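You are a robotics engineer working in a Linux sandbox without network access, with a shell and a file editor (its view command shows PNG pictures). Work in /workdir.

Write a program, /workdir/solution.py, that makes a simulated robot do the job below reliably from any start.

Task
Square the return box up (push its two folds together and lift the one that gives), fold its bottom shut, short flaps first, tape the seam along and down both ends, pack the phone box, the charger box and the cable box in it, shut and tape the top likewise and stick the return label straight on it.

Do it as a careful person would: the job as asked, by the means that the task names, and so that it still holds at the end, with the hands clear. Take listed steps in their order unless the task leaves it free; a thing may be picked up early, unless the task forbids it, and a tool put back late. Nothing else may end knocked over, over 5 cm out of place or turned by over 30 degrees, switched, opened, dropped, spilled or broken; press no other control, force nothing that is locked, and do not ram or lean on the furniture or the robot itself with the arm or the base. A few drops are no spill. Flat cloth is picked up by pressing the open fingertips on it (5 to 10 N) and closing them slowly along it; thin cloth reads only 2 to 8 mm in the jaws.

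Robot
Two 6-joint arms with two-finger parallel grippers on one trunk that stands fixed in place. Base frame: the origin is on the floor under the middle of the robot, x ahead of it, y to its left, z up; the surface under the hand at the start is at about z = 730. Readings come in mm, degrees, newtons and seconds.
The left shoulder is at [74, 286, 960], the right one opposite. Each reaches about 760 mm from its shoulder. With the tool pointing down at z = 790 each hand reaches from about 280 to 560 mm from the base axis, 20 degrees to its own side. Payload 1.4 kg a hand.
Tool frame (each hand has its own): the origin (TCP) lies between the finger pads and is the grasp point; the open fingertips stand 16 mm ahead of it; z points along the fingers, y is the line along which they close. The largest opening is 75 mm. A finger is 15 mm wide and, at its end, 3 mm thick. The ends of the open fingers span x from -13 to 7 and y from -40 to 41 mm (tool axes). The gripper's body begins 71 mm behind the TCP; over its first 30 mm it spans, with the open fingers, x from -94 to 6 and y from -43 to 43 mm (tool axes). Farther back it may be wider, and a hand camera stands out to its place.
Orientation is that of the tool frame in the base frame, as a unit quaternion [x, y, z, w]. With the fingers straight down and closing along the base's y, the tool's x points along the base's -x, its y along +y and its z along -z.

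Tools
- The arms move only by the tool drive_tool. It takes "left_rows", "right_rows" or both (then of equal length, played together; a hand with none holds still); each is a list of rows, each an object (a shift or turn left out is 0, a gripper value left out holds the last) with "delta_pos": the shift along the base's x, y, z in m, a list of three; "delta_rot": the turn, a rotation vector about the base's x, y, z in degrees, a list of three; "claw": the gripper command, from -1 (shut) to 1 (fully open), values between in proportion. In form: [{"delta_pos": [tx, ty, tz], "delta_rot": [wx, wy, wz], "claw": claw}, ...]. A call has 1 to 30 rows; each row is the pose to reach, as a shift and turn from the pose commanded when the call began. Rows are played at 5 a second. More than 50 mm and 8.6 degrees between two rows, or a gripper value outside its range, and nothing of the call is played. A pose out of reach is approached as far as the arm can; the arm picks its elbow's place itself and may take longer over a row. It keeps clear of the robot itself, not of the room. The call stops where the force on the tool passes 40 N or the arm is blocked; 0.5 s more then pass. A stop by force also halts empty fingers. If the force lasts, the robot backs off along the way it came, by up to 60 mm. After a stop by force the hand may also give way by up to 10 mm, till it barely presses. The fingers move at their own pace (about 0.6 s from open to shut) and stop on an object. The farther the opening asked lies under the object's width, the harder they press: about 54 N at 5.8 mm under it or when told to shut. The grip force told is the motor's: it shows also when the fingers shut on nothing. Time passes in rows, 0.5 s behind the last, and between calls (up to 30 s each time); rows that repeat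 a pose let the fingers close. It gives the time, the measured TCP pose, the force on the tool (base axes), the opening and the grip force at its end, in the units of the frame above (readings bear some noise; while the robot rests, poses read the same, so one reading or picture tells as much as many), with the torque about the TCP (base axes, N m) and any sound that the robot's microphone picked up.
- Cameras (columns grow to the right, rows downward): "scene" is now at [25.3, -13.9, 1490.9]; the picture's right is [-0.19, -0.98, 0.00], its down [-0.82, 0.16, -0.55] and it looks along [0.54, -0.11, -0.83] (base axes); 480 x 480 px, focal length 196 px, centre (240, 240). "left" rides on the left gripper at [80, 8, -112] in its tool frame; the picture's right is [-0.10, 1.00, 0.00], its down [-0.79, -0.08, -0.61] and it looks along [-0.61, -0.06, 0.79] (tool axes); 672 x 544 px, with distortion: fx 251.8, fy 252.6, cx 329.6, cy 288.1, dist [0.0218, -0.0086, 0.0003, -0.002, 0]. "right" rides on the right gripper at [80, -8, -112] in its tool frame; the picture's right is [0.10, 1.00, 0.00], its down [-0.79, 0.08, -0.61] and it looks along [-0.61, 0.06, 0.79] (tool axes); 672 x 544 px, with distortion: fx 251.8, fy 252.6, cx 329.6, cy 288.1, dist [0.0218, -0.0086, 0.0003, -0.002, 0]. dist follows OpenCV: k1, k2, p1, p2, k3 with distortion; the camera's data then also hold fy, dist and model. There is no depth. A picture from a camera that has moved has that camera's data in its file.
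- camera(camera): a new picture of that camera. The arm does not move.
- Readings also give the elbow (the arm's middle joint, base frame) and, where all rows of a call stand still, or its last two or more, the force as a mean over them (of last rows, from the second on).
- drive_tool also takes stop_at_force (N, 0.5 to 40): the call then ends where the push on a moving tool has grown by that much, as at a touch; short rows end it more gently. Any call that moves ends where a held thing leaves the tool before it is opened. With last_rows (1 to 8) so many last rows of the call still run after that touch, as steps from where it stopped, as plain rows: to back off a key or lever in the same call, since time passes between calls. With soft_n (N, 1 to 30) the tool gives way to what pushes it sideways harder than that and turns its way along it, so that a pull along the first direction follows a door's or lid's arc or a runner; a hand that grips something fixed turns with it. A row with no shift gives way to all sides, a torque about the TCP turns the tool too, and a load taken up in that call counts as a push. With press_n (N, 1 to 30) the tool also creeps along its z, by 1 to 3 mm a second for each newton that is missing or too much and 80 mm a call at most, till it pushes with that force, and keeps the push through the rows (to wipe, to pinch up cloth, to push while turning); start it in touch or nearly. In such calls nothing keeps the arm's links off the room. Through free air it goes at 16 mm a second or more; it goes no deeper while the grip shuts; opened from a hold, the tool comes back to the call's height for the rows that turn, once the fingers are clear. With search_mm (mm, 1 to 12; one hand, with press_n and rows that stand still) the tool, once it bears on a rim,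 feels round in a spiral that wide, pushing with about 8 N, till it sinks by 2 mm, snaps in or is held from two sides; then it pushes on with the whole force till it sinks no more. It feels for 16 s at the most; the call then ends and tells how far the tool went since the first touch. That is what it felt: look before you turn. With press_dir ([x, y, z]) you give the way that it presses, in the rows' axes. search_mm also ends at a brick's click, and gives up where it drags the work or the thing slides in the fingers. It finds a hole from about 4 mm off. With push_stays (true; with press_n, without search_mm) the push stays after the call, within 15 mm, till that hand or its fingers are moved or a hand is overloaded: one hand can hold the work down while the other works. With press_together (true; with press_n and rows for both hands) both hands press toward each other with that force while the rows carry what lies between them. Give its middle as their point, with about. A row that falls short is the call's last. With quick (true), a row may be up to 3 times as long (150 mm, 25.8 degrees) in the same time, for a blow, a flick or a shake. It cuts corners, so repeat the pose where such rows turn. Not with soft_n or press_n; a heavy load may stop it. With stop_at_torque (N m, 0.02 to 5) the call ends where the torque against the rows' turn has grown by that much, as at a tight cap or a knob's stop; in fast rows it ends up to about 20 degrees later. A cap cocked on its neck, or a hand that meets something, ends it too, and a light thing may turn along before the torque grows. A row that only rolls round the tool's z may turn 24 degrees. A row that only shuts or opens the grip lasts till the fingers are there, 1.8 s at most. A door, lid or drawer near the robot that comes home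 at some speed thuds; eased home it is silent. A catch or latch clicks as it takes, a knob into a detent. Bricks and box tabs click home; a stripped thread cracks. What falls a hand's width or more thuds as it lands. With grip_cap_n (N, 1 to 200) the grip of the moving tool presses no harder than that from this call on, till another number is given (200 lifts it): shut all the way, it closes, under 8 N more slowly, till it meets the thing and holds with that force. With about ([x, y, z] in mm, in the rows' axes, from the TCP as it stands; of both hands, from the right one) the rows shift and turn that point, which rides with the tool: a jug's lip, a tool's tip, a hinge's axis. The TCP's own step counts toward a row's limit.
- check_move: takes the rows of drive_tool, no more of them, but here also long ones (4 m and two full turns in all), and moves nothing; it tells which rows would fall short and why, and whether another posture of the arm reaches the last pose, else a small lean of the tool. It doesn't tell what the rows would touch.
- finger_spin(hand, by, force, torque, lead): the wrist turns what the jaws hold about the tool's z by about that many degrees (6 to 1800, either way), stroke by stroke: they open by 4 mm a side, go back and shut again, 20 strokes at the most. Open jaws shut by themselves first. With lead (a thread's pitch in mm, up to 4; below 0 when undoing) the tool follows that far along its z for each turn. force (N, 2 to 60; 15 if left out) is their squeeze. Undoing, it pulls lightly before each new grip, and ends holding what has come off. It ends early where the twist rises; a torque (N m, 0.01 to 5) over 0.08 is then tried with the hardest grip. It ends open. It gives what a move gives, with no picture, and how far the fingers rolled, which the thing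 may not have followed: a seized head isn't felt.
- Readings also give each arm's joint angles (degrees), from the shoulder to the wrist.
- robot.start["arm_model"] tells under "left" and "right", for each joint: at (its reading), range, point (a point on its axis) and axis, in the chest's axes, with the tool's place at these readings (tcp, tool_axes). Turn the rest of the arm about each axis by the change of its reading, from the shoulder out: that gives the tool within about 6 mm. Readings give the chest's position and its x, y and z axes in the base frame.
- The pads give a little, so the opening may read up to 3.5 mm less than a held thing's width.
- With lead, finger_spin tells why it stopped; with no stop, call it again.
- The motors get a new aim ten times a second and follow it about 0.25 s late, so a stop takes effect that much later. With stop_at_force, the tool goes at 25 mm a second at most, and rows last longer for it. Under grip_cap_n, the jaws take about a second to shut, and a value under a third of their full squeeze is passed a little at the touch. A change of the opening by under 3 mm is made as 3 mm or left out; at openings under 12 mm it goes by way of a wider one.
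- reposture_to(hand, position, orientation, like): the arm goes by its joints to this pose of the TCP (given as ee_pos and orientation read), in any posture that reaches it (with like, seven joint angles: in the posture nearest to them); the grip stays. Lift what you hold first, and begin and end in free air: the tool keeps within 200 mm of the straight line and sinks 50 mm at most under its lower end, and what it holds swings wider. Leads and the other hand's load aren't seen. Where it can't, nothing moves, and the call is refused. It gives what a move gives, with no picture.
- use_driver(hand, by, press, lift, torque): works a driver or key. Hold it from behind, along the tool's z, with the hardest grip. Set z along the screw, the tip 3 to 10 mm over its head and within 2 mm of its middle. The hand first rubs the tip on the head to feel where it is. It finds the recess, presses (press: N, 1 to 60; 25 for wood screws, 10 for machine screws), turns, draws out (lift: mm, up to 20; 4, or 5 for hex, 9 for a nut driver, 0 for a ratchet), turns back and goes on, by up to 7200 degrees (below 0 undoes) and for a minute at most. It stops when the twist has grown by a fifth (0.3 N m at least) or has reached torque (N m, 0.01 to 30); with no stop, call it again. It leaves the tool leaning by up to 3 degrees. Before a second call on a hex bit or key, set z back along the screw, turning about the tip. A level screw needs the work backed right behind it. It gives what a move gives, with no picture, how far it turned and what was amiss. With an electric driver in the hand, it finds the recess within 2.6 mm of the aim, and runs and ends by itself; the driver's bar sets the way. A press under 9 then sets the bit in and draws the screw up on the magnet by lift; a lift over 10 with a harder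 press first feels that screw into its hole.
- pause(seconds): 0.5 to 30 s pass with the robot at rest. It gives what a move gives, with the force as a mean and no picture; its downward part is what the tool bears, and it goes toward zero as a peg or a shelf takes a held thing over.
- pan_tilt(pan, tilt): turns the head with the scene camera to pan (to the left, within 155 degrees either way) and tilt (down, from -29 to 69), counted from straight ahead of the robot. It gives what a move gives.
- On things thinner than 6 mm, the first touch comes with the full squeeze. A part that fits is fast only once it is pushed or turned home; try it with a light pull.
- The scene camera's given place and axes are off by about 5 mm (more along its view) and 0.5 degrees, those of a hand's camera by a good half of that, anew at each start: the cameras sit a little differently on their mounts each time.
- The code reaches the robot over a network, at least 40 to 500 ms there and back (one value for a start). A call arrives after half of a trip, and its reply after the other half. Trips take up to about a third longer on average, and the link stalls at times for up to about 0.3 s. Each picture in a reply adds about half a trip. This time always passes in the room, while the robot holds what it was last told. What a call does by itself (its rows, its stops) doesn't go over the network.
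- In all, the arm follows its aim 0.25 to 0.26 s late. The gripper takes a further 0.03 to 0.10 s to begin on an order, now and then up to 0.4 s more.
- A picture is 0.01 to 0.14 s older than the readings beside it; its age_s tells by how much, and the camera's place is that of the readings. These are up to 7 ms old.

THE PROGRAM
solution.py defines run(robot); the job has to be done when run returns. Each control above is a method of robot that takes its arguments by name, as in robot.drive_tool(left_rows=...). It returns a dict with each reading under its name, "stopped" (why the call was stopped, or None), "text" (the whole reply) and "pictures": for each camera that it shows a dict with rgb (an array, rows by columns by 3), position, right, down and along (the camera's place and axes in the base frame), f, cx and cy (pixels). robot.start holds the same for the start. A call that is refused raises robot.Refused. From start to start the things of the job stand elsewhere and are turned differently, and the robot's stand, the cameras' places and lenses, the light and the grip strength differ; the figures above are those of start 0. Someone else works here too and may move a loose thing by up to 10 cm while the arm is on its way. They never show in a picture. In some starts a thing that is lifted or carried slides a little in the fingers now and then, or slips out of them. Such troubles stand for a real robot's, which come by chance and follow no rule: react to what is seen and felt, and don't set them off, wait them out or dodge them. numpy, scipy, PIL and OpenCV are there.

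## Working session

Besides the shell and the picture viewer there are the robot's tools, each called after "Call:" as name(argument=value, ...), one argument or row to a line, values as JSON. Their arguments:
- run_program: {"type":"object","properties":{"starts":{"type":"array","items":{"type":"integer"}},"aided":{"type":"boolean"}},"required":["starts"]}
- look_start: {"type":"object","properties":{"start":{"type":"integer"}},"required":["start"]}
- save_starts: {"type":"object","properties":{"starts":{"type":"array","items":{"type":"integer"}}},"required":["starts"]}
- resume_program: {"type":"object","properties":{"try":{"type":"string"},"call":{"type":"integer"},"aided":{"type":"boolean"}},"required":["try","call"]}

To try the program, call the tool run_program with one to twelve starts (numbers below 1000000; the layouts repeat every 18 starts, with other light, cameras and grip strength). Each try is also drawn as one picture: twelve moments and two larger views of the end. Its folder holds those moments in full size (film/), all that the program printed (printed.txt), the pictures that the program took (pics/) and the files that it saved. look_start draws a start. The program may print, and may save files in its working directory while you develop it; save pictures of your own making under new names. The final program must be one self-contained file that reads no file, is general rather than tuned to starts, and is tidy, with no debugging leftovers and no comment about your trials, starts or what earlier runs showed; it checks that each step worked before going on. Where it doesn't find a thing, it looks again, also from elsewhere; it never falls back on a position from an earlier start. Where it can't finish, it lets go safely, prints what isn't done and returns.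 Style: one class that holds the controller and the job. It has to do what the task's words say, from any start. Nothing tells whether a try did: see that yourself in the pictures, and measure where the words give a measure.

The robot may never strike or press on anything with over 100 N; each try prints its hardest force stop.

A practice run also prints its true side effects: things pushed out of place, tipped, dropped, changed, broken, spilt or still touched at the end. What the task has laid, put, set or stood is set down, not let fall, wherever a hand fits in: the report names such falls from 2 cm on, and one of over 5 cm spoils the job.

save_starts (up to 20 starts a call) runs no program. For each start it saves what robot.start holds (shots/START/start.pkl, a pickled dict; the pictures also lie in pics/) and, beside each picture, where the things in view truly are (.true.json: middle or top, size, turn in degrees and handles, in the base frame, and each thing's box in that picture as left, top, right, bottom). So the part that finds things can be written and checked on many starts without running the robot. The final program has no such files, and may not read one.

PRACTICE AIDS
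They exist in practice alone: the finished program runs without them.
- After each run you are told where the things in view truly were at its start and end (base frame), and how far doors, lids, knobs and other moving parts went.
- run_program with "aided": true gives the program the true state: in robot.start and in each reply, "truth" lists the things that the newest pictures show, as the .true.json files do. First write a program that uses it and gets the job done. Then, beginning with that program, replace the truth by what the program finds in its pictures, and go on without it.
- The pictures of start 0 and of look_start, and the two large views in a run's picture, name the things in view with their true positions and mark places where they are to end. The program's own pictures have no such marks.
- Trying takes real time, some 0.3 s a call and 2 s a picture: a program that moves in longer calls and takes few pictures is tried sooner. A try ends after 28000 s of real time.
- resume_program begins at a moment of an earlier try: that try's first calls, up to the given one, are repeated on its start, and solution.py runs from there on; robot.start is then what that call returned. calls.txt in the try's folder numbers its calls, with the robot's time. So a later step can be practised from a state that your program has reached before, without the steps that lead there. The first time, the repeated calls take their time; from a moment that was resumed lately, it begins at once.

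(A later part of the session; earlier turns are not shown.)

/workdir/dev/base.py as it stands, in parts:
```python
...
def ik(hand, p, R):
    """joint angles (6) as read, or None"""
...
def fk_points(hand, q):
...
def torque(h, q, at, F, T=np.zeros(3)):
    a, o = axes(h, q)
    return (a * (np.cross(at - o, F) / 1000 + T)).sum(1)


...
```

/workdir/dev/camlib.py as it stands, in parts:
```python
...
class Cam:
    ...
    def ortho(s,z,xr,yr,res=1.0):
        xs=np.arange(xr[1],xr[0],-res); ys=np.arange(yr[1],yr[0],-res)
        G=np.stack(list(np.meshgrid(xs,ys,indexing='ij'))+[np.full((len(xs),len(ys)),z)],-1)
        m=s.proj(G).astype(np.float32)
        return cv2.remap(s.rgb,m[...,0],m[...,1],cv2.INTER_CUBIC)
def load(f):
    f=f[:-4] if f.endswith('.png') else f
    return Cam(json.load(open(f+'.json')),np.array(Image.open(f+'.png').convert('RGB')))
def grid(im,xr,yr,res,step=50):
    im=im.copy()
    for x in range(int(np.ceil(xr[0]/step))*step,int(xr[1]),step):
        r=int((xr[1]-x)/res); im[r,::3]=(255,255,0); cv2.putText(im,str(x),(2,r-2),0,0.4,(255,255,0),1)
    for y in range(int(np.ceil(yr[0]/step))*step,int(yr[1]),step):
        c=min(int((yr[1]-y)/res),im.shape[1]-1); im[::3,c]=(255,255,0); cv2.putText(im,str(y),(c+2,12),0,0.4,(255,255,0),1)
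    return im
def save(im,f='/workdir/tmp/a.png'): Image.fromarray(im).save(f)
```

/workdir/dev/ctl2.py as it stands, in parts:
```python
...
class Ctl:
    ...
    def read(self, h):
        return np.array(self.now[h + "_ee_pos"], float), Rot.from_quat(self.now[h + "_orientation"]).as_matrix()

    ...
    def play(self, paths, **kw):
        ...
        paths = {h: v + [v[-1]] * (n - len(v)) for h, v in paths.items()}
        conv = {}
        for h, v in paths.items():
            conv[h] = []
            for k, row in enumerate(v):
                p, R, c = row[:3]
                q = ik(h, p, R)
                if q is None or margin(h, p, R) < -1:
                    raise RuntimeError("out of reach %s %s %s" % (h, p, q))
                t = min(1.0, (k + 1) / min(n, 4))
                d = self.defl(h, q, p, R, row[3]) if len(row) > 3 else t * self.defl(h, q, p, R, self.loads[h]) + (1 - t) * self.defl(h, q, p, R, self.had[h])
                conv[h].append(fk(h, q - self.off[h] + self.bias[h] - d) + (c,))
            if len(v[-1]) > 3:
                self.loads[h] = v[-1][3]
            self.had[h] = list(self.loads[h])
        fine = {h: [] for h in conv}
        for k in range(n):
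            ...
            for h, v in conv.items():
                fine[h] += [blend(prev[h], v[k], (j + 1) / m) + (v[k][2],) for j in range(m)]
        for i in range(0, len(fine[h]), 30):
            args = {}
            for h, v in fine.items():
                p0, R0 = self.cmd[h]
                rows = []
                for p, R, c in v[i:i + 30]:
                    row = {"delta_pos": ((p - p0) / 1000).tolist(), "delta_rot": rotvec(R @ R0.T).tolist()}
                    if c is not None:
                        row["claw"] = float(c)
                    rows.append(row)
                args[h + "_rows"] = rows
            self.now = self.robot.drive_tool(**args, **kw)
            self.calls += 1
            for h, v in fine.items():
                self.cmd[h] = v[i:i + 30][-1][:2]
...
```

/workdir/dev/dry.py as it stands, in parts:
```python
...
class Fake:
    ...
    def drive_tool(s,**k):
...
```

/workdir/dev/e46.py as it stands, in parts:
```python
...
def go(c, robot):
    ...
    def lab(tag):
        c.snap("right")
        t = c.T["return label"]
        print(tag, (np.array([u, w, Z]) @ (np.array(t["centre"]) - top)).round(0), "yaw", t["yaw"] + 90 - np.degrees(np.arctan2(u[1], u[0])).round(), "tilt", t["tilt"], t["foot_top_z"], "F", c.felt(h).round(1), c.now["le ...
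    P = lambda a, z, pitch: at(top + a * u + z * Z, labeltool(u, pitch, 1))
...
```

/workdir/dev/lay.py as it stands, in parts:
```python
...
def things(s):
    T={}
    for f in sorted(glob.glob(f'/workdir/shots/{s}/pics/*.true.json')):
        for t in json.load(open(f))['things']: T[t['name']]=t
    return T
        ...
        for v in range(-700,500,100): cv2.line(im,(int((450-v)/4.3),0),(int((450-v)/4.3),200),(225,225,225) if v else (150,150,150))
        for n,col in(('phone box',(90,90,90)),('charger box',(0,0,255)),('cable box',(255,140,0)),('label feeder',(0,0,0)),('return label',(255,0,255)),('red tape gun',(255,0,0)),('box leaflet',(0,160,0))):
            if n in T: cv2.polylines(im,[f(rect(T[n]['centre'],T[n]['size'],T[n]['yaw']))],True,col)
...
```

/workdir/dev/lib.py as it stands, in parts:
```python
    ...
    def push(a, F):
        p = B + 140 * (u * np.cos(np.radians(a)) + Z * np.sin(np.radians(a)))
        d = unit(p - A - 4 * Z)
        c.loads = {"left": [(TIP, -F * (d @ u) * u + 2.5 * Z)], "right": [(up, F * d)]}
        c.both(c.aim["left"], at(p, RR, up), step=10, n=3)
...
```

View /workdir/tmp/a.png

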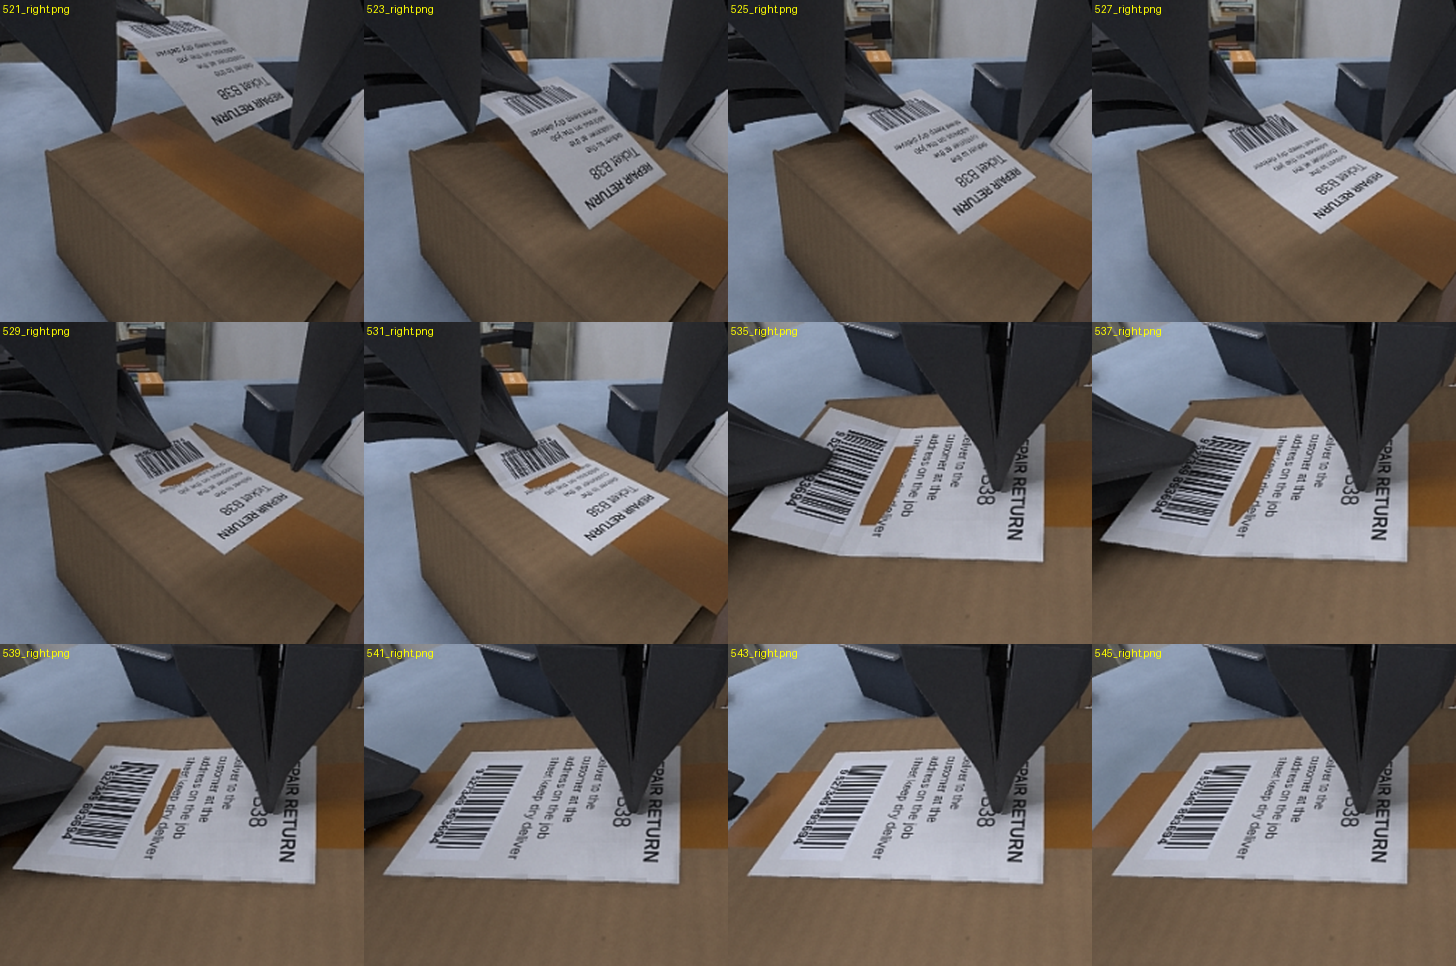

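```bash
cd /workdir/dev; cat camlib.py edgefit.py errmodel.py; ls ../runs/005_start7 ../runs/005_start7/pics | head -50 | tr '\n' ' '; cat ../shots/7/pics/000_scene.json; python3 -c "
import pickle; s=pickle.load(open('../shots/7/start.pkl','rb')); print(s.keys()); print({k:(v if k!='rgb' else v.shape) for k,v in s['pictures']['left'].items()})"
```

```text
import json, numpy as np, cv2
from PIL import Image
from base import *
class Cam:
    def __init__(s,d,rgb=None):
        s.p=np.array(d['position'],float); M=np.column_stack([d['right'],d['down'],d['along']]).astype(float)
        u,_,v=np.linalg.svd(M); s.R=u@v
        s.K=np.array([[d['f'],0,d['cx']],[0,d.get('fy',d['f']),d['cy']],[0,0,1.]]); s.dist=np.array(d.get('dist',np.zeros(5)),float)
        s.rgb=d.get('rgb') if rgb is None else rgb
    def proj(s,P):
        P=np.asarray(P,float); q=(P.reshape(-1,3)-s.p)@s.R
        z=np.maximum(q[:,2],1e-3); x=q[:,0]/z; y=q[:,1]/z; r2=np.minimum(x*x+y*y,4.0); k1,k2,p1,p2,k3=s.dist
        g=1+k1*r2+k2*r2*r2
        u=x*g+2*p1*x*y+p2*(r2+2*x*x); v=y*g+p1*(r2+2*y*y)+2*p2*x*y
        return np.stack([u*s.K[0,0]+s.K[0,2],v*s.K[1,1]+s.K[1,2]],-1).reshape(P.shape[:-1]+(2,))
    def ray(s,uv):
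        uv=np.asarray(uv,float); n=cv2.undistortPoints(uv.reshape(-1,1,2),s.K,s.dist).reshape(-1,2)
        d=np.c_[n,np.ones(len(n))]@s.R.T
        return (d/np.linalg.norm(d,axis=1,keepdims=True)).reshape(uv.shape[:-1]+(3,))
    def onz(s,uv,z):
        d=s.ray(uv); return s.p+d*((z-s.p[2])/d[...,2:3])
    def ortho(s,z,xr,yr,res=1.0):
        xs=np.arange(xr[1],xr[0],-res); ys=np.arange(yr[1],yr[0],-res)
        G=np.stack(list(np.meshgrid(xs,ys,indexing='ij'))+[np.full((len(xs),len(ys)),z)],-1)
        m=s.proj(G).astype(np.float32)
        return cv2.remap(s.rgb,m[...,0],m[...,1],cv2.INTER_CUBIC)
def load(f):
    f=f[:-4] if f.endswith('.png') else f
    return Cam(json.load(open(f+'.json')),np.array(Image.open(f+'.png').convert('RGB')))
def grid(im,xr,yr,res,step=50):
    im=im.copy()
    for x in range(int(np.ceil(xr[0]/step))*step,int(xr[1]),step):
        r=int((xr[1]-x)/res); im[r,::3]=(255,255,0); cv2.putText(im,str(x),(2,r-2),0,0.4,(255,255,0),1)
    for y in range(int(np.ceil(yr[0]/step))*step,int(yr[1]),step):
        c=min(int((yr[1]-y)/res),im.shape[1]-1); im[::3,c]=(255,255,0); cv2.putText(im,str(y),(c+2,12),0,0.4,(255,255,0),1)
    return im
def save(im,f='/workdir/tmp/a.png'): Image.fromarray(im).save(f)
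from camlib import *
import copy, pickle
from scipy.ndimage import map_coordinates
GRIP=np.array([(262,245),(272,245),(272,385),(392,385),(392,250),(408,250),(500,340),(560,390),(470,544),(200,544),(112,390),(170,330)])
def gmask():
    m=np.zeros((544,672),np.uint8); cv2.fillPoly(m,[GRIP],1); return cv2.dilate(m,np.ones((15,15)))>0
GM=gmask()
def cuboid_edges(c,size,yaw,eye):
    R=rot(Z,yaw); h=np.array(size)/2; E=[]
    vis=lambda a,s:(R[:,a]*s)@(eye-(c+R[:,a]*s*h[a]))>0
    for a in range(3):
        b,d=(a+1)%3,(a+2)%3
        for sb in(-1,1):
            for sd in(-1,1):
                if vis(b,sb)!=vis(d,sd):
                    m=c+R[:,b]*sb*h[b]+R[:,d]*sd*h[d]; E.append((m-R[:,a]*h[a],m+R[:,a]*h[a]))
    return E
def samples(E,step=6):
    P=[];D=[]
    for a,b in E:
        L=np.linalg.norm(b-a); n=max(2,int(L/step))
        for t in (np.arange(n)+.5)/n*.86+.07: P.append(a+(b-a)*t); D.append((b-a)/L)
    return np.array(P),np.array(D)
def grads(rgb,s=1.0):
    f=np.sqrt(rgb.astype(np.float32)+8); f=cv2.GaussianBlur(f,(0,0),s)
    g=f.mean(2,keepdims=True); f=g+2.0*(f-g)
    return cv2.Sobel(f,-1,1,0)/8,cv2.Sobel(f,-1,0,1)/8
def resp(G,uv,n):
    u=uv[...,0].astype(np.float32); v=uv[...,1].astype(np.float32)
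    gx=cv2.remap(G[0],u,v,cv2.INTER_LINEAR); gy=cv2.remap(G[1],u,v,cv2.INTER_LINEAR)
    return np.linalg.norm(gx*n[:,None,0:1]+gy*n[:,None,1:2],axis=-1)
def moved(cam,x):
    c=copy.copy(cam); c.R=Rot.from_rotvec(np.radians(x[:3])).as_matrix()@cam.R; c.p=cam.p+x[3:6]; return c
def normals(c,P,D):
    uv=c.proj(P); t=c.proj(P+D)-uv; t/=np.linalg.norm(t,axis=1,keepdims=True)+1e-9
    ok=(uv[:,0]>5)&(uv[:,0]<666)&(uv[:,1]>5)&(uv[:,1]<538)&((P-c.p)@c.R[:,2]>30)
    ok[ok]=~GM[uv[ok,1].astype(int),uv[ok,0].astype(int)]
    return uv,np.c_[-t[:,1],t[:,0]],ok
def fitcam(cam,P,D,x0=None):
    G=grads(cam.rgb); G2=grads(cam.rgb,2.5); x=np.zeros(6) if x0 is None else x0.copy()
    if x0 is None:
        uv,n,ok=normals(cam,P,D); a=np.arange(-7,7.1,.7)
        C=[cam.R@[i,j,k] for i in a for j in a for k in(-4,-2,0,2,4)]
        Q=P[ok][::2]
        U=np.stack([moved(cam,np.r_[w,0,0,0]).proj(Q) for w in C],1)
        x[:3]=C[np.minimum(resp(G2,U,n[ok][::2]),.5).sum(0).argmax()]
    for rng in(12,9,6,4,3,2.5,2.5):
        c=moved(cam,x); uv,n,ok=normals(c,P,D); s=np.arange(-rng,rng+.01,.25)
        r=resp(G,uv[:,None]+n[:,None]*s[None,:,None],n); k=(r*np.exp(-.5*(s/rng)**2)).argmax(1); d=s[k]; ok&=r.max(1)>.15
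        J=np.stack([((moved(cam,x+e*1e-2).proj(P)-uv)*n).sum(1)/1e-2 for e in np.eye(6)],1)
        dx=np.zeros(6); pr=np.diag([.01]*3+[.003]*3)
        for it in range(8):
            w=ok/(1+((d-J@dx)/(rng/4))**2)**2
            H=J.T@(J*w[:,None])+pr; dx=np.linalg.solve(H,J.T@(w*d)-pr@x)
        x=x+dx
    return x,ok.sum(),(np.abs(d-J@dx)[ok]<1).mean(),np.sqrt(np.diag(np.linalg.inv(H))),H
def scene_edges(T,eye):
    E=[]
    for n in('phone box','charger box','cable box','return label'):
        t=T[n]; sz=np.array(t['size']); sz[2]=max(sz[2],.2); E+=cuboid_edges(np.array(t['centre']),sz,t['yaw'],eye)
    t=T['return box front bottom flap']; a=np.array(T['return box left wall']['centre']); b=np.array(T['return box back wall']['centre'])
    u=b-a; u[2]=0; u=unit(u); v=np.cross(Z,u); c=a+u*95; c[2]=735.5
    E+=cuboid_edges(c,[330,231,9],np.degrees(np.arctan2(u[1],u[0])),eye)
    return E
if __name__=='__main__':
    out={}
    for s in(6,7):
        log,sc,tr=pickle.load(open(f'/workdir/runs/005_start{s}/log.pkl','rb')); T={t['name']:t for l in log for t in l['truth']}
        ims=[]; out[s]=[]
        for l in log:
            cam=Cam(l['pic']); P,D=samples(scene_edges(T,cam.p)); x,n,inl,sd,H=fitcam(cam,P,D)
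            h=l['h']; p=np.array(l['now'][h+'_ee_pos']); R=Rot.from_quat(l['now'][h+'_orientation']).as_matrix()
            c=moved(cam,x); dp=c.p+c.R@cam.R.T@(p-cam.p)-p
            q=np.delete(l['now'][h+'_joint angles'],2)
            print(s,h[0],q.round(0),'rot tool',(R.T@x[:3]).round(1),'dTCP',dp.round(0),n,round(inl,2))
            out[s].append(dict(h=h,q=q,p=p,R=R,x=x,dp=dp,inl=inl,H=H,cam=(cam.p,cam.R),cmd=l['cmd'],F=l['now'][h+'_contact_force']))
            im=cam.rgb.copy()
            for u in np.clip(c.proj(P),-5,999): cv2.circle(im,(int(round(u[0])),int(round(u[1]))),1,(255,0,0),-1)
            ims.append(im[:400])
        save(np.vstack([np.hstack(ims[0:2]),np.hstack(ims[24:26])]),f'/workdir/tmp/fit{s}.png')
    pickle.dump(out,open('/workdir/tmp/camfit.pkl','wb'))
from edgefit import *
from scipy.optimize import least_squares
out=pickle.load(open('/workdir/tmp/camfit.pkl','rb'))
def jac(h,q):
    s=1 if h=='left' else -1
    sh,el,w5,w,tcp,R=fk_points(h,q); az=np.radians(-s*q[0]); e=np.array([np.cos(az),np.sin(az),0]); n=np.cross(Z,e)
    a6=unit(np.cross(n,w-w5))*(-s)
    ax=[-s*Z,n,n,n,a6,-s*R[:,2]]; pt=[np.array([60,300*s,960.]),sh,el,w5,w,w]
    return np.array(ax),np.array(pt),(sh,el,w5,w,tcp,R)
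def torques(h,q,m=(1.0,0.9,0.4,0.9)):
    ax,pt,(sh,el,w5,w,tcp,R)=jac(h,q)
    C=[((sh+el)/2,1),((el+w5)/2,2),((w5+w)/2,3),(w+70*R[:,2],5)]
    t=np.zeros(6)
    for (c,last),mm in zip(C,m):
        for j in range(last+1): t[j]+=ax[j]@np.cross(c-pt[j],-9.81*mm*Z)/1000
    return t
if __name__=='__main__':
  for s in out:
    for h in HANDS:
        L=[o for o in out[s] if o['h']==h and o['inl']>.7]
        for name in('offs','offs+mount','offs+mount+flex'):
            A=[];B=[];W=[]
            for o in L:
                q=ik(h,o['p'],o['R']); ax,pt,_=jac(h,q); cp=o['cam'][0]
                J=np.vstack([ax.T,np.cross(ax,cp-pt).T*np.pi/180])
                M=np.zeros((6,6)); M[:3,:3]=o['R']; M[3:,3:]=o['R']
                t=torques(h,q)
                a=[J]
                if 'mount' in name: a.append(M)
                if 'flex' in name: a.append((J*t)[:,1:5])
                A.append(np.hstack(a)); B.append(o['x'])
            A=np.array(A);B=np.array(B); w=np.array([1/.2]*3+[1/1.5]*3)
            pr=np.r_[[1/3]*6,[1/.4]*3,[1/3]*3,[1/2]*4][:A.shape[2]]
            x=np.linalg.lstsq(np.vstack([(A*w[None,:,None]).reshape(-1,A.shape[2]),np.diag(pr)]),np.r_[(B*w).ravel(),np.zeros(len(pr))],rcond=None)[0]
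            r=B-A@x
            print(s,h,len(L),name,x.round(2),'rms',np.sqrt((r**2).mean(0)).round(2))
../runs/005_start7: calls.txt film film.png log.pkl pics printed.txt solution.py  ../runs/005_start7/pics: 000_left.json 000_left.png 000_right.json 000_right.png 000_scene.json 000_scene.png 006_left.json 006_left.png 009_left.json 009_left.png 013_left.json 013_left.png 016_left.json 016_left.png 020_left.json 020_left.png 023_left.json 023_left.png 027_left.json 027_left.png 030_left.json 030_left.png 034_left.json 034_left.png 037_left.json 037_left.png 041_left.json 041_left.png 044_left.json 044_left.png 048_left.json 048_left.png 052_left.json 052_left.png 055_left.json 055_left.png 059_left.json 059_left.png 062_left.json 062_left.png {"position": [22.3, -0.2, 1486.3], "right": [-0.0034, -1.0, 0.0], "down": [-0.8672, 0.0029, -0.498], "along": [0.498, -0.0017, -0.8672], "f": 203.6, "cx": 240.0, "cy": 240.0, "age_s": 0.042}dict_keys(['stopped', 'text', 'time', 'left_ee_pos', 'left_orientation', 'left_contact_force', 'left_torque', 'left_gripper_width', 'left_gripper_force', 'left_joint angles', 'left_elbow', 'right_ee_pos', 'right_orientation', 'right_contact_force', 'right_torque', 'right_gripper_width', 'right_gripper_force', 'right_joint angles', 'right_elbow', 'chest position', 'chest axes', 'head pan, tilt', 'pictures', 'arm_model'])
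{'position': array([ 203.6,  434.5, 1101.8]), 'right': array([0.0958, 0.9953, 0.0113]), 'down': array([ 0.7876, -0.0827,  0.6105]), 'along': array([ 0.6086, -0.0496, -0.7919]), 'f': 251.8, 'cx': 329.6, 'cy': 288.1, 'fy': 252.6, 'dist': array([ 0.0218, -0.0086,  0.0003, -0.002 ,  0.    ]), 'model': 'radial', 'age_s': 0.05, 'rgb': (544, 672, 3)}
```

```bash
cd /workdir/dev; python3 errmodel.py; python3 - <<'EOF'
import pickle,numpy as np
np.set_printoptions(precision=1,suppress=True,linewidth=170)
for s in range(18):
    d=pickle.load(open(f'/workdir/shots/{s}/start.pkl','rb')); c=d['pictures']['scene']; l=d['pictures']['left']
    print(s,d['head pan, tilt'],c['position'],c['f'],'L',np.array(d['left_ee_pos']).round(),'R',np.array(d['right_ee_pos']).round(),l['f'],l['cx'],l['cy'],d['chest position'])
EOF
cat ../runs/005_start7/solution.py | tail -45
```

```text
6 left 22 offs [ 0.98  1.17 -1.16  1.09  2.32  0.89] rms [0.34 0.64 0.3  3.75 4.64 3.51]
6 left 22 offs+mount [ 0.8   0.66 -1.51  2.13  2.33  0.68  0.04 -0.26  0.02  0.04 -1.17  6.64] rms [0.32 0.57 0.27 3.57 2.38 3.08]
6 left 22 offs+mount+flex [ 0.84 -0.14 -1.67  1.9   2.4   0.74  0.15 -0.27  0.01  0.07 -0.84  7.47  0.1   0.03  1.09  0.22] rms [0.26 0.47 0.28 3.72 2.26 3.19]
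6 right 22 offs [-0.71  1.89 -2.24  3.15  0.55  0.77] rms [0.74 0.7  0.53 4.95 6.07 5.32]
6 right 22 offs+mount [-0.54  1.4  -2.29  3.73  0.63  0.92 -0.12 -0.09  0.1  -1.47 -3.4   4.46] rms [0.72 0.63 0.55 5.13 4.66 4.78]
6 right 22 offs+mount+flex [-0.51  1.97 -3.09  3.8   0.68  0.96 -0.15 -0.11  0.11 -1.5  -3.63  3.81 -0.07  0.18 -0.52 -0.47] rms [0.72 0.63 0.55 5.1  4.72 4.56]
7 left 22 offs [-0.86  0.79 -2.13  2.96 -1.07 -1.13] rms [0.35 0.54 0.23 2.84 3.62 3.23]
7 left 22 offs+mount [-0.78  0.91 -1.7   2.43 -1.43 -1.07 -0.57 -0.01 -0.   -1.57  0.53 -3.19] rms [0.26 0.44 0.24 2.34 2.73 3.32]
7 left 22 offs+mount+flex [-0.75  0.17 -1.74  2.33 -1.49 -1.03 -0.51 -0.04 -0.02 -1.63  0.85 -2.3   0.09  0.    0.81  0.82] rms [0.19 0.32 0.21 2.19 2.52 3.64]
7 right 22 offs [-0.38 -0.22 -0.5   0.79 -0.41 -0.2 ] rms [0.38 0.35 0.23 2.46 2.67 2.61]
7 right 22 offs+mount [-0.33 -0.39  0.17  0.23 -0.46 -0.14  0.14  0.1  -0.02 -2.79 -0.12 -1.85] rms [0.39 0.29 0.21 1.79 2.31 2.45]
7 right 22 offs+mount+flex [-0.38 -1.4   0.45  0.14 -0.54 -0.18  0.22  0.12 -0.02 -2.76  0.14 -0.81  0.12 -0.07  0.84  0.9 ] rms [0.27 0.3  0.19 1.93 2.22 2.01]
0 [-11.0, 56.4] [  25.3  -13.9 1490.9] 196.1 L [270.  37. 946.] R [ 309. -247.  945.] 251.8 329.6 288.1 [-0.0, 0.1, 960.0]
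1 [-7.1, 60.1] [  21.8   -8.4 1486.4] 203.0 L [310. 124. 976.] R [ 347. -189.  945.] 251.8 329.6 288.1 [-0.1, 0.1, 960.0]
2 [19.4, 61.4] [  16.9   22.1 1484.8] 229.1 L [ 316.  237. 1022.] R [ 284. -431.  986.] 251.8 329.6 288.1 [-0.1, -0.1, 959.9]
3 [-4.4, 54.9] [  28.1   -5.6 1492.9] 204.2 L [270.  34. 946.] R [ 284. -175. 1024.] 251.8 329.6 288.1 [-0.1, -0.0, 960.2]
4 [3.9, 59.3] [  23.1    4.7 1487.3] 194.8 L [355. 173. 946.] R [ 358. -166.  946.] 251.8 329.6 288.1 [0.0, 0.1, 960.0]
5 [-24.0, 59.7] [  16.8  -28.  1486.9] 234.4 L [391. 416. 940.] R [ 307. -247.  969.] 251.8 329.6 288.1 [-0.1, 0.1, 959.9]
6 [-2.1, 65.6] [  15.4   -2.2 1480.2] 191.1 L [288. 423. 988.] R [ 336. -207.  981.] 251.8 329.6 288.1 [-0.0, 0.0, 960.0]
7 [-0.2, 60.1] [  22.3   -0.2 1486.3] 203.6 L [284. 427. 990.] R [ 340. -200.  945.] 251.8 329.6 288.1 [0.0, -0.0, 960.0]
8 [-3.6, 56.6] [  26.2   -4.5 1490.6] 235.3 L [327.  75. 945.] R [ 308. -247.  997.] 251.8 329.6 288.1 [-0.1, 0.1, 960.1]
9 [0.9, 56.3] [  26.6    1.2 1491. ] 235.4 L [348. 187. 945.] R [ 314. -105.  945.] 251.8 329.6 288.1 [-0.0, 0.2, 959.7]
10 [-6.3, 59.3] [  22.8   -7.6 1487.4] 245.0 L [381. 437. 945.] R [ 313. -241.  974.] 251.8 329.6 288.1 [0.0, 0.0, 959.9]
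11 [-6.1, 56.1] [  26.5   -7.8 1491.3] 239.8 L [282. 434. 990.] R [ 322. -228.  991.] 251.8 329.6 288.1 [-0.0, -0.0, 960.0]
12 [-9.6, 59.0] [  22.7  -11.7 1487.7] 245.6 L [380. 444. 940.] R [ 279. -184. 1014.] 251.8 329.6 288.1 [0.0, -0.0, 960.2]
13 [-17.8, 54.0] [  25.6  -23.1 1494. ] 208.2 L [284. 428. 999.] R [ 330. -216.  980.] 251.8 329.6 288.1 [0.1, 0.1, 960.0]
14 [-6.4, 59.4] [  22.7   -7.7 1487.2] 186.9 L [292. 419. 998.] R [ 328. -220.  976.] 251.8 329.6 288.1 [-0.1, 0.0, 959.9]
15 [-1.5, 58.7] [  23.9   -1.8 1488. ] 200.6 L [375. 451. 944.] R [ 376. -247.  945.] 251.8 329.6 288.1 [0.1, 0.2, 960.2]
16 [-0.8, 67.4] [  13.1   -0.9 1478.3] 179.9 L [276. 442. 978.] R [ 301. -145. 1010.] 251.8 329.6 288.1 [0.0, 0.2, 959.9]
17 [-8.1, 47.7] [  34.6  -11.6 1502.7] 245.0 L [292. 416. 972.] R [ 357. -281.  945.] 251.8 329.6 288.1 [-0.1, 0.1, 960.1]

    def go(self, h, p, R=None, claw=None, step=40.0, turn=7.0, n=1, **kw):
        return self.play({h: self.line(self.cmd[h], p, R, claw, step, turn, n)}, **kw)

    def jump(self, h, p, R):
        self.now = self.robot.reposture_to(hand=h, position=np.asarray(p, float).tolist(), orientation=Rot.from_matrix(R).as_quat().tolist())
        self.cmd[h] = (np.asarray(p, float), R)

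    def show(self, tag, hands=HANDS):
        for h in hands:
            p, R = self.pose(h)
            print(tag, "t=%.1f" % self.now["time"], h, "p", p, "err", p - self.cmd[h][0], rotvec(R @ self.cmd[h][1].T), "F", self.force(h), "w", self.now[h + "_gripper_width"])

def run(robot):
    import pickle
    c = Ctl(robot)
    rng = np.random.default_rng(1)
    log = []
    T = {t["name"]: t for t in robot.start["truth"]}
    print(robot.start["truth"][:3])
    park = {"left": [300, 450, 1000], "right": [300, -450, 1000]}
    for h in HANDS:
        c.jump(h, park[h], DOWN)
    for h in HANDS:
        s = 1 if h == "left" else -1
        n = 0
        while n < 22:
            p = np.array([rng.uniform(280, 520), s * rng.uniform(-120, 300), rng.uniform(880, 1020)])
            tgt = np.array([rng.uniform(450, 560), rng.uniform(-100, 60), 740])
            z = unit(tgt - p)
            R = frame(z, [-1, 0, -1]) @ rot(Z, rng.uniform(-90, 90)) @ rot(Y, 12)
            if margin(h, p, R) < 6:
                continue
            try:
                c.jump(h, p, R)
            except robot.Refused as e:
                print("refused"); continue
            n += 1
            now = robot.pause(seconds=0.5)
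            r = robot.camera(camera=h)
            log.append(dict(h=h, cmd=(p, R), now={k: v for k, v in now.items() if k != "pictures"}, pic=r["pictures"][h], truth=r["truth"]))
        c.jump(h, park[h], DOWN)
    print(r["truth"])
    r = robot.camera(camera="scene")
    pickle.dump((log, r["pictures"]["scene"], r["truth"]), open("log.pkl", "wb"))
```

```bash
cd /workdir/dev; python3 - <<'EOF'
from camlib import *
from lay import things
ims=[]
for s in range(18):
    c=load(f'/workdir/shots/{s}/pics/000_scene'); im=c.ortho(730,(100,1000),(-950,550),6.0)
    im=grid(im,(100,1000),(-950,550),6.0,200); cv2.putText(im,str(s),(215,140),0,.6,(255,0,0),2); ims.append(im)
    T=things(s)
    if 'box leaflet' in T: print(s,{k:v for k,v in T['box leaflet'].items() if k in('centre','size','yaw','tilt','foot_top_z')})
    for n in T:
        if not any(k in n for k in('return','phone','charger','cable','leaflet','feeder','gun')): print(s,n,T[n].get('centre'))
save(np.vstack([np.hstack(ims[i:i+6]) for i in(0,6,12)]))
EOF
```

```text
15 {'centre': [795.0, -344.0, 863.0], 'size': [420.0, 193.0, 265.0], 'yaw': -90.0, 'tilt': 0, 'foot_top_z': [730.0, 995.0]}
17 {'centre': [766.0, -350.0, 863.0], 'size': [420.0, 193.0, 265.0], 'yaw': -91.0, 'tilt': 0, 'foot_top_z': [730.0, 995.0]}
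```

View /workdir/tmp/a.png

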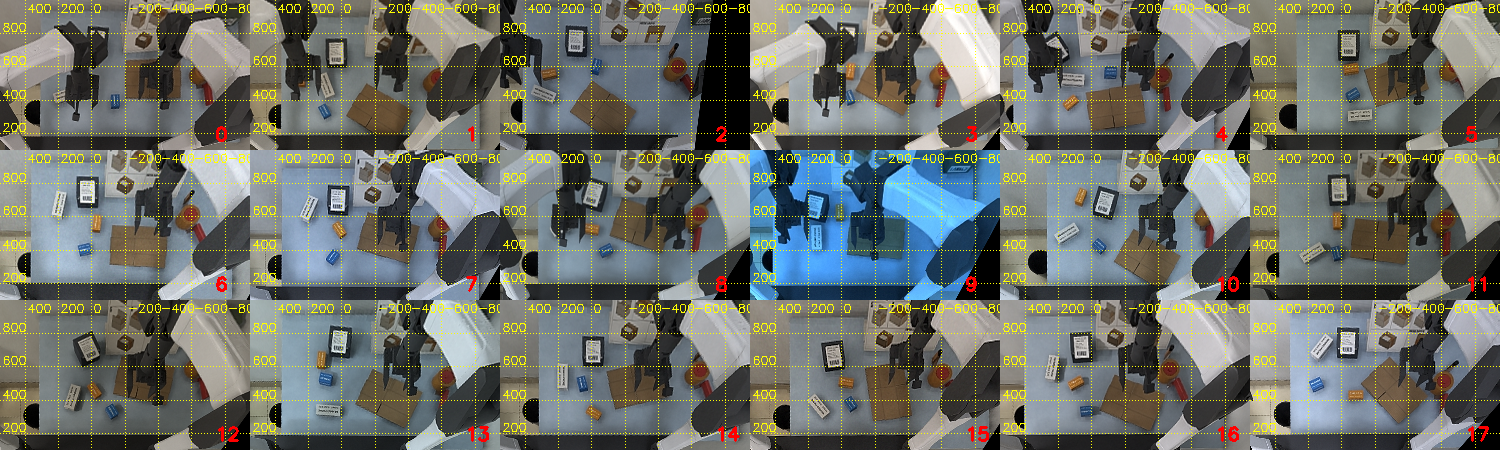

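```bash
mkdir -p /workdir/src && cd /workdir/src && cat > a_geo.py <<'EOF'
"""Square up, fold, tape, pack and label a return box with two soft arms.

Lengths are in mm, angles in degrees, forces in N, all in the base frame.
For the box, u runs along its long walls to the robot's right and w across them, away from it.
"""
import heapq
import itertools
from collections import namedtuple
from types import SimpleNamespace

import cv2
import numpy as np
from scipy.spatial.transform import Rotation

X, Y, Z = np.eye(3)
TABLE = 730.0

# ---------------------------------------------------------------- the robot
HANDS = ("left", "right")
SIDE = {"left": 1.0, "right": -1.0}
OTHER = {"left": "right", "right": "left"}
LIMITS = np.array([[-148, 173], [-88, 118], [20, 175], [-88, 88], [2, 178], [-118, 118]], float)
STIFFNESS = np.array([80, 80, 80, 10, 10, 10.0])      # N m per radian between command and reading
FLEX = np.array([0.0, 0.1, 0.1, 0.8, 0.8, 0.8])       # degrees per N m between reading and link
PARK = np.array([-38, -5, 85, 62, 90, 0.0])
OPEN = 75.0
TCP = np.zeros(3)
TIP = np.array([-3.0, 0, 16])
FINGER = np.array([(16, -13, 3), (-11, -23, 10), (-30, -42, 19), (-48, -68, 30), (-56, -90, 32), (-71, -94, 32)], float)
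GRIPPER = np.array([(x, y, z, 0) for x in np.linspace(-94, 6, 6) for y in np.linspace(-43, 43, 5) for z in (-71, -87)]
                   + [(-44, 0, z, 32) for z in (-100, -125, -150, -175)]
                   + [(x, 0, -122, 6) for x in (0, 20, 40, 60)] + [(85, 0, -118, 21)], float)

Spot = namedtuple("Spot", "point axes at opening push", defaults=(TIP, None, TCP))
Spot.__doc__ = "The tool, turned to axes, has its point `at` on `point` and exerts the force `push` there."


def unit(v):
    return np.asarray(v, float) / np.linalg.norm(v)


def cos(angle):
    return np.cos(np.radians(angle))


def sin(angle):
    return np.sin(np.radians(angle))


def heading(angle):
    return cos(angle) * X + sin(angle) * Y


def bearing(v):
    return np.degrees(np.arctan2(v[1], v[0]))


def wrap(angle, period=360):
    return (angle + period / 2) % period - period / 2


def turned(rotvec):
    return Rotation.from_rotvec(np.radians(rotvec)).as_matrix()


def turn_of(matrix):
    return np.degrees(Rotation.from_matrix(matrix).as_rotvec())


def frame(z, x):
    """Axes with this z, and with x as near to the given one as may be."""
    z = unit(z)
    x = unit(x - (x @ z) * z)
    return np.column_stack([x, np.cross(z, x), z])


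def pose_of(spot):
    return spot.point - spot.axes @ spot.at, spot.axes


def moved(spot, shift=TCP, **changes):
    return spot._replace(point=spot.point + shift, **changes)


def arm_chain(hand, q):
    """Shoulder, elbow, knuckle, wrist and TCP, and the tool's axes, for one or many sets of joint angles."""
    side = SIDE[hand]
    swing, shoulder, elbow, knuckle, yaw, roll = np.moveaxis(q, -1, 0)[..., None]
    out = cos(swing) * X - side * sin(swing) * Y

    def ray(angle):
        return sin(angle) * out + cos(angle) * Z

    pitch = shoulder + elbow + knuckle
    z = sin(yaw) * ray(pitch) - side * cos(yaw) * np.cross(Z, out)
    x = cos(roll) * ray(pitch + 90) - side * sin(roll) * np.cross(z, ray(pitch + 90))
    links = [np.array([60, 300 * side, 960]) + 20 * out, 264 * ray(shoulder),
             245 * ray(shoulder + elbow) + 60 * ray(shoulder + elbow - 90), 74 * ray(pitch), 166.3 * z + 44 * x]
    return np.cumsum(np.stack(links, -2), -2), np.stack([x, np.cross(z, x), z], -1)


def tool_pose(hand, q):
    points, axes = arm_chain(hand, q)
    return points[..., 4, :], axes


def joints_for(hand, position, axes):
    """Joint angles that give a pose of the TCP; NaN where it is out of reach."""
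    side = SIDE[hand]
    x, z = axes[:, 0], axes[:, 2]
    wrist = position - 166.3 * z - 44 * x - [60, 300 * side, 960]
    out = heading(bearing(wrist))
    pitch = wrap(np.degrees(np.arctan2(z @ out, z[2])) - 135) + 135
    far, high = wrist @ out - 20 - 74 * sin(pitch), wrist[2] - 74 * cos(pitch)
    upper, lower = 264.0, np.hypot(245, 60)
    stretch = (far ** 2 + high ** 2 - upper ** 2 - lower ** 2) / (2 * upper * lower)
    if abs(stretch) > 1:
        return np.full(6, np.nan)
    bend = np.degrees(np.arccos(stretch))
    shoulder = np.degrees(np.arctan2(far, high) - np.arctan2(lower * sin(bend), upper + lower * cos(bend)))
    elbow = bend + np.degrees(np.arctan2(60, 245))
    yaw = np.degrees(np.arcsin(np.clip(z[1] * out[0] - z[0] * out[1], -1, 1)))
    level = cos(pitch) * out - sin(pitch) * Z
    roll = np.degrees(np.arctan2(np.linalg.det([level, x, z]), level @ x))
    return np.array([-side * bearing(wrist), shoulder, elbow, pitch - shoulder - elbow, 90 + side * yaw, -side * roll])


def joint_room(q):
    """How far the joint nearest to its end is from it."""
    return np.nan_to_num(np.minimum(q - LIMITS[:, 0], LIMITS[:, 1] - q).min(-1), nan=-99)


def joint_torques(hand, q, loads):
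    """Torques (N m) that forces at points of the tool, given as (point, force), put on the joints."""
    (shoulder, elbow, knuckle, wrist, tcp), axes = arm_chain(hand, q)
    side = SIDE[hand]
    across = heading(90 - side * q[0])
    pivots = np.array([[60, 300 * side, 960], shoulder, elbow, knuckle, wrist, wrist])
    spins = np.array([-side * Z, across, across, across, -side * unit(np.cross(across, wrist - knuckle)), -side * axes[:, 2]])
    moment = sum((np.cross(tcp + axes @ at - pivots, force) for at, force in loads), np.zeros((6, 3)))
    return (spins * moment).sum(1) / 1000


def hand_balls(opening):
    """The gripper as balls (x, y, z, radius) in the tool's axes."""
    balls = []
    for z in (16, 7, -2, -11, -20, -30, -40, -48, -56, -68):
        back, thick = (np.interp(-z, -FINGER[:, 0], FINGER[:, i]) for i in (1, 2))
        for x in np.linspace(back, 6, 2 + int((6 - back) / 24)):
            balls += [(x, s * (opening / 2 + t), z, 0) for s in (1, -1) for t in (0, thick)]
    return np.vstack([balls, GRIPPER])


def arm_balls(hand, q, balls):
    """The given balls of the hand and those of the arm's links in the base frame."""
    points, axes = arm_chain(hand, q)
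    on_hand = points[..., 4:, :] + balls[:, :3] @ np.swapaxes(axes, -1, -2)
    place = np.r_[0.2:1:0.2, 1:2.01:0.125, 2.5, 3]
    share = np.maximum(0, 1 - np.abs(place[:, None] - np.arange(5)))
    radii = np.r_[balls[:, 3], np.interp(place, (0, 1, 1.3, 2, 3), (44, 52, 52, 40, 36))]
    centres = np.concatenate([on_hand, share @ points], -2)
    return np.concatenate([centres, np.broadcast_to(radii[:, None], centres.shape[:-1] + (1,))], -1)


def block(centre, size, axes=np.eye(3)):
    return np.asarray(centre, float), axes, np.asarray(size, float) / 2


def gap(balls, blocks):
    """The least distance from the balls (..., n, 4) to any of the blocks; below zero inside."""
    least = np.full(balls.shape[:-2], 999.0)
    for centre, axes, half in blocks:
        d = np.abs((balls[..., :3] - centre) @ axes) - half
        away = np.sqrt((np.maximum(d, 0) ** 2).sum(-1)) + np.minimum(d.max(-1), 0) - balls[..., 3]
        least = np.minimum(least, away.min(-1))
    return least


TRUNK = [block((0, 0, 905), (400, 900, 30)), block((0, 0, 1200), (120, 120, 600))]
TABLE_TOP = block((500, 0, TABLE - 100), (2000, 3000, 200))
EOF
cat > c_ctl.py <<'EOF'


class Packer:
    """The controller and the job. A step that goes wrong raises RuntimeError."""

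    def __init__(self, robot):
        self.robot = robot
        self.now = robot.start
        self.offsets = {hand: np.zeros(6) for hand in HANDS}
        self.mounts = {camera: np.zeros(6) for camera in HANDS + ("scene",)}
        self.opening = {hand: self.width(hand) for hand in HANDS}
        self.held = dict.fromkeys(HANDS)
        self.command, self.aim, self.give = {}, {}, {}
        self.things = {}
        self.stance = "flat"
        self.shut_ends = 0
        self.heard = []
        self.random = np.random.default_rng(0)

    # ------------------------------------------------------------ readings
    def width(self, hand):
        return self.now[hand + "_gripper_width"]

    def reading(self, hand):
        return np.array(self.now[hand + "_ee_pos"], float), Rotation.from_quat(self.now[hand + "_orientation"]).as_matrix()

    def read_joints(self, hand):
        return np.delete(np.array(self.now[hand + "_joint angles"], float), 2)

    def weights(self, hand):
        held = self.held[hand]
        return [(held.centre, -held.weight * Z)] if held else []

    def slack(self, hand, q, loads):
        """True joint angles less their readings."""
        return self.offsets[hand] + FLEX * joint_torques(hand, q, loads + [(np.array([-44, 0, -96.0]), -9 * Z)])

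    def joints(self, hand):
        q = self.read_joints(hand)
        return q + self.slack(hand, q, self.weights(hand))

    def where(self, hand, at=TIP):
        position, axes = tool_pose(hand, self.joints(hand))
        return position + axes @ at

    def miss(self, hand):
        """From the aim to where that point of the tool has got to."""
        return self.where(hand, self.aim[hand].at) - self.aim[hand].point

    # ------------------------------------------------------------ motion
    def rebase(self):
        """Take the arms' present poses as their commands."""
        for hand in HANDS:
            position, axes = self.reading(hand)
            try:
                self.now = self.robot.reposture_to(hand=hand, position=position.tolist(), orientation=Rotation.from_matrix(axes).as_quat().tolist(),
                                                   like=list(self.now[hand + "_joint angles"]))
            except self.robot.Refused:
                pass
            self.command[hand] = position, axes
            q = joints_for(hand, position, axes)
            self.give[hand] = self.slack(hand, q, self.weights(hand))
            self.aim[hand] = Spot(*tool_pose(hand, q + self.give[hand]), TCP)

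    def give_at(self, hand, spot):
        """True joint angles less those to command, so that the soft arm holds the spot with its push."""
        q = joints_for(hand, *pose_of(spot))
        loads = self.weights(hand) + [(spot.at, -spot.push)]
        return self.slack(hand, q, loads) + np.degrees(joint_torques(hand, q, loads) / STIFFNESS)

    def go(self, step=30.0, turn=6.0, rows=1, **paths):
        """Lead one hand or both in straight lines through a spot or a list of them."""
        paths = {hand: path if isinstance(path, list) else [path] for hand, path in paths.items()}
        commands = {hand: [] for hand in paths}
        last = {hand: (self.aim[hand], self.give[hand], self.opening[hand]) for hand in paths}
        for index in range(max(map(len, paths.values()))):
            legs, count = {}, rows
            for hand, path in paths.items():
                spot = path[min(index, len(path) - 1)]
                if joint_room(joints_for(hand, *pose_of(spot))) < -1:
                    raise RuntimeError(f"the {hand} hand cannot reach its aim")
                position, axes = pose_of(last[hand][0])
                start, spin = position + axes @ spot.at, turn_of(spot.axes @ axes.T)
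                legs[hand] = spot, start, axes, spin
                count = max(count, int(np.ceil(max(np.linalg.norm(spot.point - start) / step, np.linalg.norm(spin) / turn))))
            for hand, (spot, start, axes, spin) in legs.items():
                _, give0, opening0 = last[hand]
                give, opening = self.give_at(hand, spot), opening0 if spot.opening is None else spot.opening
                for t in np.arange(1, count + 1) / count:
                    q = joints_for(hand, *pose_of(Spot(start + t * (spot.point - start), turned(t * spin) @ axes, spot.at)))
                    if np.isnan(q[0]):
                        raise RuntimeError(f"the {hand} hand's way is out of reach")
                    commands[hand].append((*tool_pose(hand, q - give0 - t * (give - give0)), opening0 + t * (opening - opening0)))
                last[hand] = spot, give, opening
        self.play(commands)
        for hand in paths:
            self.aim[hand], self.give[hand], self.opening[hand] = last[hand]

    def play(self, commands, **options):
        """Send commanded poses and openings as rows, splitting steps that are too long for one."""
        rows = {hand: [] for hand in commands}
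        for poses in zip(*commands.values()):
            before = [row[-1] if row else self.command[hand] for hand, row in rows.items()]
            steps = [(b[0] - a[0], turn_of(b[1] @ a[1].T)) for a, b in zip(before, poses)]
            count = 1 + int(max(max(np.linalg.norm(shift) / 48, np.linalg.norm(spin) / 8.3) for shift, spin in steps))
            for row, a, b, (shift, spin) in zip(rows.values(), before, poses, steps):
                row += [(a[0] + t * shift, turned(t * spin) @ a[1], b[2]) for t in np.arange(1, count + 1) / count]
        for first in range(0, max(map(len, rows.values())), 30):
            call = {}
            for hand, row in rows.items():
                position, axes = self.command[hand]
                call[hand + "_rows"] = [{"delta_pos": ((p - position) / 1000).tolist(), "delta_rot": turn_of(a @ axes.T).tolist(),
                                         "claw": float(np.clip(2 * opening / OPEN - 1, -1, 1))} for p, a, opening in row[first:first + 30]]
                self.command[hand] = row[first:first + 30][-1][:2]
            self.now = self.robot.drive_tool(**call, **options)
            self.heard += str(self.now.get("heard", "")).replace(",", " ").split()
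            trouble = self.now["stopped"] or next((key for key in self.now if "out of reach" in key), None)
            if trouble:
                if "left the tool" in trouble:
                    self.held.update({hand: None for hand in HANDS if hand + " hand" in trouble})
                self.rebase()
                raise RuntimeError(trouble)

    def grip(self, hand, opening, force=200):
        """Work the fingers with the arm still, and give the width they come to."""
        self.opening[hand] = opening
        self.play({hand: [(*self.command[hand], opening)] * (3 if opening else 6)}, grip_cap_n=force)
        return self.width(hand)

    def shift(self, hand, by, **options):
        """Move straight on from the aim and stop pushing."""
        self.go(**{hand: moved(self.aim[hand], by, push=TCP, opening=None)}, **options)

    # ------------------------------------------------------------ finding a way
    def balls(self, hand, opening=None):
        balls = hand_balls(self.opening[hand] if opening is None else opening)
        return np.vstack([balls, self.held[hand].balls]) if self.held[hand] else balls

    def obstacles(self, but=()):
        carried = [held.name for held in self.held.values() if held]
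        return [part for name, state in self.things.items() if name not in (*but, *carried) for part in self.bulk(name, state)]

    def clearance(self, hand, q, balls, blocks):
        """Room between the arm at joint angles q (n, 6) and the blocks, the table, the trunk and the other arm."""
        mine = arm_balls(hand, q, balls)
        theirs = arm_balls(OTHER[hand], self.joints(OTHER[hand]), self.balls(OTHER[hand]))
        theirs = theirs[(np.arange(len(theirs)) % 7 == 0) | (theirs[:, 3] > 15)]
        some = mine[:, (np.arange(mine.shape[1]) % 5 == 0) | (mine[0, :, 3] > 15)]
        apart = np.linalg.norm(some[:, :, None, :3] - theirs[:, :3], axis=-1) - some[:, :, None, 3] - theirs[:, 3]
        return np.minimum(gap(mine, blocks + TRUNK + [TABLE_TOP]), apart.min((1, 2)) - 22)

    def route(self, hand, start, goal, balls, blocks):
        """Joint angles along the shortest way found that keeps clear of everything."""
        ends = np.array([start, goal])
        ends_room, ends_balls = self.clearance(hand, ends, balls, blocks), arm_balls(hand, ends, balls[::16])[..., :3]

        def free(q, room):
            off = np.linalg.norm(arm_balls(hand, q, balls[::16])[:, None, :, :3] - ends_balls, axis=-1).max(-1)
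            return self.clearance(hand, q, balls, blocks) >= np.minimum(room, (ends_room - 2 + 0.12 * off).min(-1))

        def length(a, b):
            return np.linalg.norm((b - a) * [9, 9, 7, 4.5, 3.5, 3], axis=-1)

        def between(a, b):
            return np.linspace(a, b, 2 + int(length(a, b) / 22))

        if free(between(start, goal), 35).all():
            return ends
        lifts = [joints_for(hand, p + rise * Z - back * axes[:, 2], axes) for p, axes in zip(*tool_pose(hand, ends))
                 for rise, back in ((50, 0), (120, 0), (200, 0), (0, 70), (60, 70))]
        for room, spread in ((35, 1.0), (22, 1.3), (12, 1.6)):
            loose = start + self.random.uniform(-0.1, 1.1, (60, 1)).clip(0, 1) * (goal - start)
            loose += spread * self.random.normal([0, -12, -4, 0, 0, 0], [12, 12, 14, 20, 14, 18], (60, 6))
            nodes = np.vstack([lifts, loose])
            nodes = nodes[joint_room(nodes) > 7]
            nodes = np.vstack([ends, nodes[free(nodes, room)]])
            queue, reached = [(0.0, 0.0, (0,))], set()
            while queue:
                _, cost, way = heapq.heappop(queue)
                if way[-1] in reached or len(way) > 1 and not free(between(*nodes[list(way[-2:])]), room).all():
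                    continue
                if way[-1] == 1:
                    return nodes[list(way)]
                reached.add(way[-1])
                for i in set(range(len(nodes))) - reached:
                    further = cost + length(nodes[way[-1]], nodes[i]) + 40
                    heapq.heappush(queue, (further + length(nodes[i], goal), further, way + (i,)))
        raise RuntimeError(f"no free way for the {hand} hand")

    def travel(self, hand, spot, but=()):
        """Bring the hand to the spot through free air, round whatever is in the way."""
        goal = joints_for(hand, *pose_of(spot))
        if joint_room(goal) < 0:
            raise RuntimeError(f"the {hand} hand cannot reach its aim")
        opening = self.opening[hand] if spot.opening is None else spot.opening
        start = joints_for(hand, *pose_of(self.aim[hand]))
        way = self.route(hand, start, goal, self.balls(hand, max(opening, self.opening[hand])), self.obstacles(but))
        spots = []
        for a, b in zip(way, way[1:]):
            positions, axes = tool_pose(hand, np.linspace(a, b, 9))
            count = 1 + int(max(np.linalg.norm(np.diff(positions, axis=0), axis=1).max() / 34,
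                                np.linalg.norm(turn_of(axes[1:] @ axes[:-1].transpose(0, 2, 1)), axis=1).max() / 7) * 8)
            spots += [Spot(*tool_pose(hand, a + t * (b - a)), TCP) for t in np.r_[1:count + 1, count] / count]
        spots[-1] = spot
        self.go(step=48, turn=8.3, **{hand: spots})

    def park(self, *hands):
        for hand in hands or HANDS:
            if np.abs(self.joints(hand) - PARK).max() > 4:
                self.travel(hand, Spot(*tool_pose(hand, PARK), TCP))
EOF
cat > t_kin.py <<'EOF'
exec(open('a_geo.py').read())
import sys; sys.path.insert(0,'../dev'); import base, pickle
r=np.random.default_rng(0)
for h in HANDS:
    for k in range(200):
        q=r.uniform([-60,-20,40,-60,30,-100],[60,60,130,80,150,100])
        if not -40<q[1:4].sum()<300: continue
        p,R=tool_pose(h,q); p2,R2=base.fk_points(h,q)[4:]
        assert np.abs(p-p2).max()<1e-6 and np.abs(R-R2).max()<1e-9
        if base.ik(h,p,R) is not None: assert np.abs(joints_for(h,p,R)-base.ik(h,p,R)).max()<1e-6
        F=r.normal(size=3); assert np.abs(joint_torques(h,q,[(TIP,F)])-base.torque(h,q,p+R@TIP,F)).max()<1e-9
print(tool_pose('left',PARK), hand_balls(75).shape, arm_balls('left',np.array([PARK]*3),hand_balls(75)).shape)
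for s in range(0,18,4):
    d=pickle.load(open(f'/workdir/shots/{s}/start.pkl','rb'))
    for h in HANDS:
        q=np.delete(d[h+'_joint angles'],2); print((tool_pose(h,q)[0]-d[h+'_ee_pos']).round(1),end=' ')
EOF
python3 t_kin.py
```

```text
(array([ 328.81,  510.01, 1108.18]), array([[-0.62, -0.62,  0.49],
       [-0.49,  0.79,  0.38],
       [-0.62, -0.  , -0.79]])) (221, 4) (3, 236, 4)
[0.3 0.1 0.2] [ 0.1 -0.1 -0.3] [ 0.3  0.4 -0.2] [ 0.1  0.  -0.4] [ 0.2 -0.1  0.3] [ 0.2  0.1 -0.2] [-0.2  0.4  0.1] [ 0.1  0.4 -0.1] [-0.6  0.2 -0.1] [-0.1  0.1 -0.1] 
```

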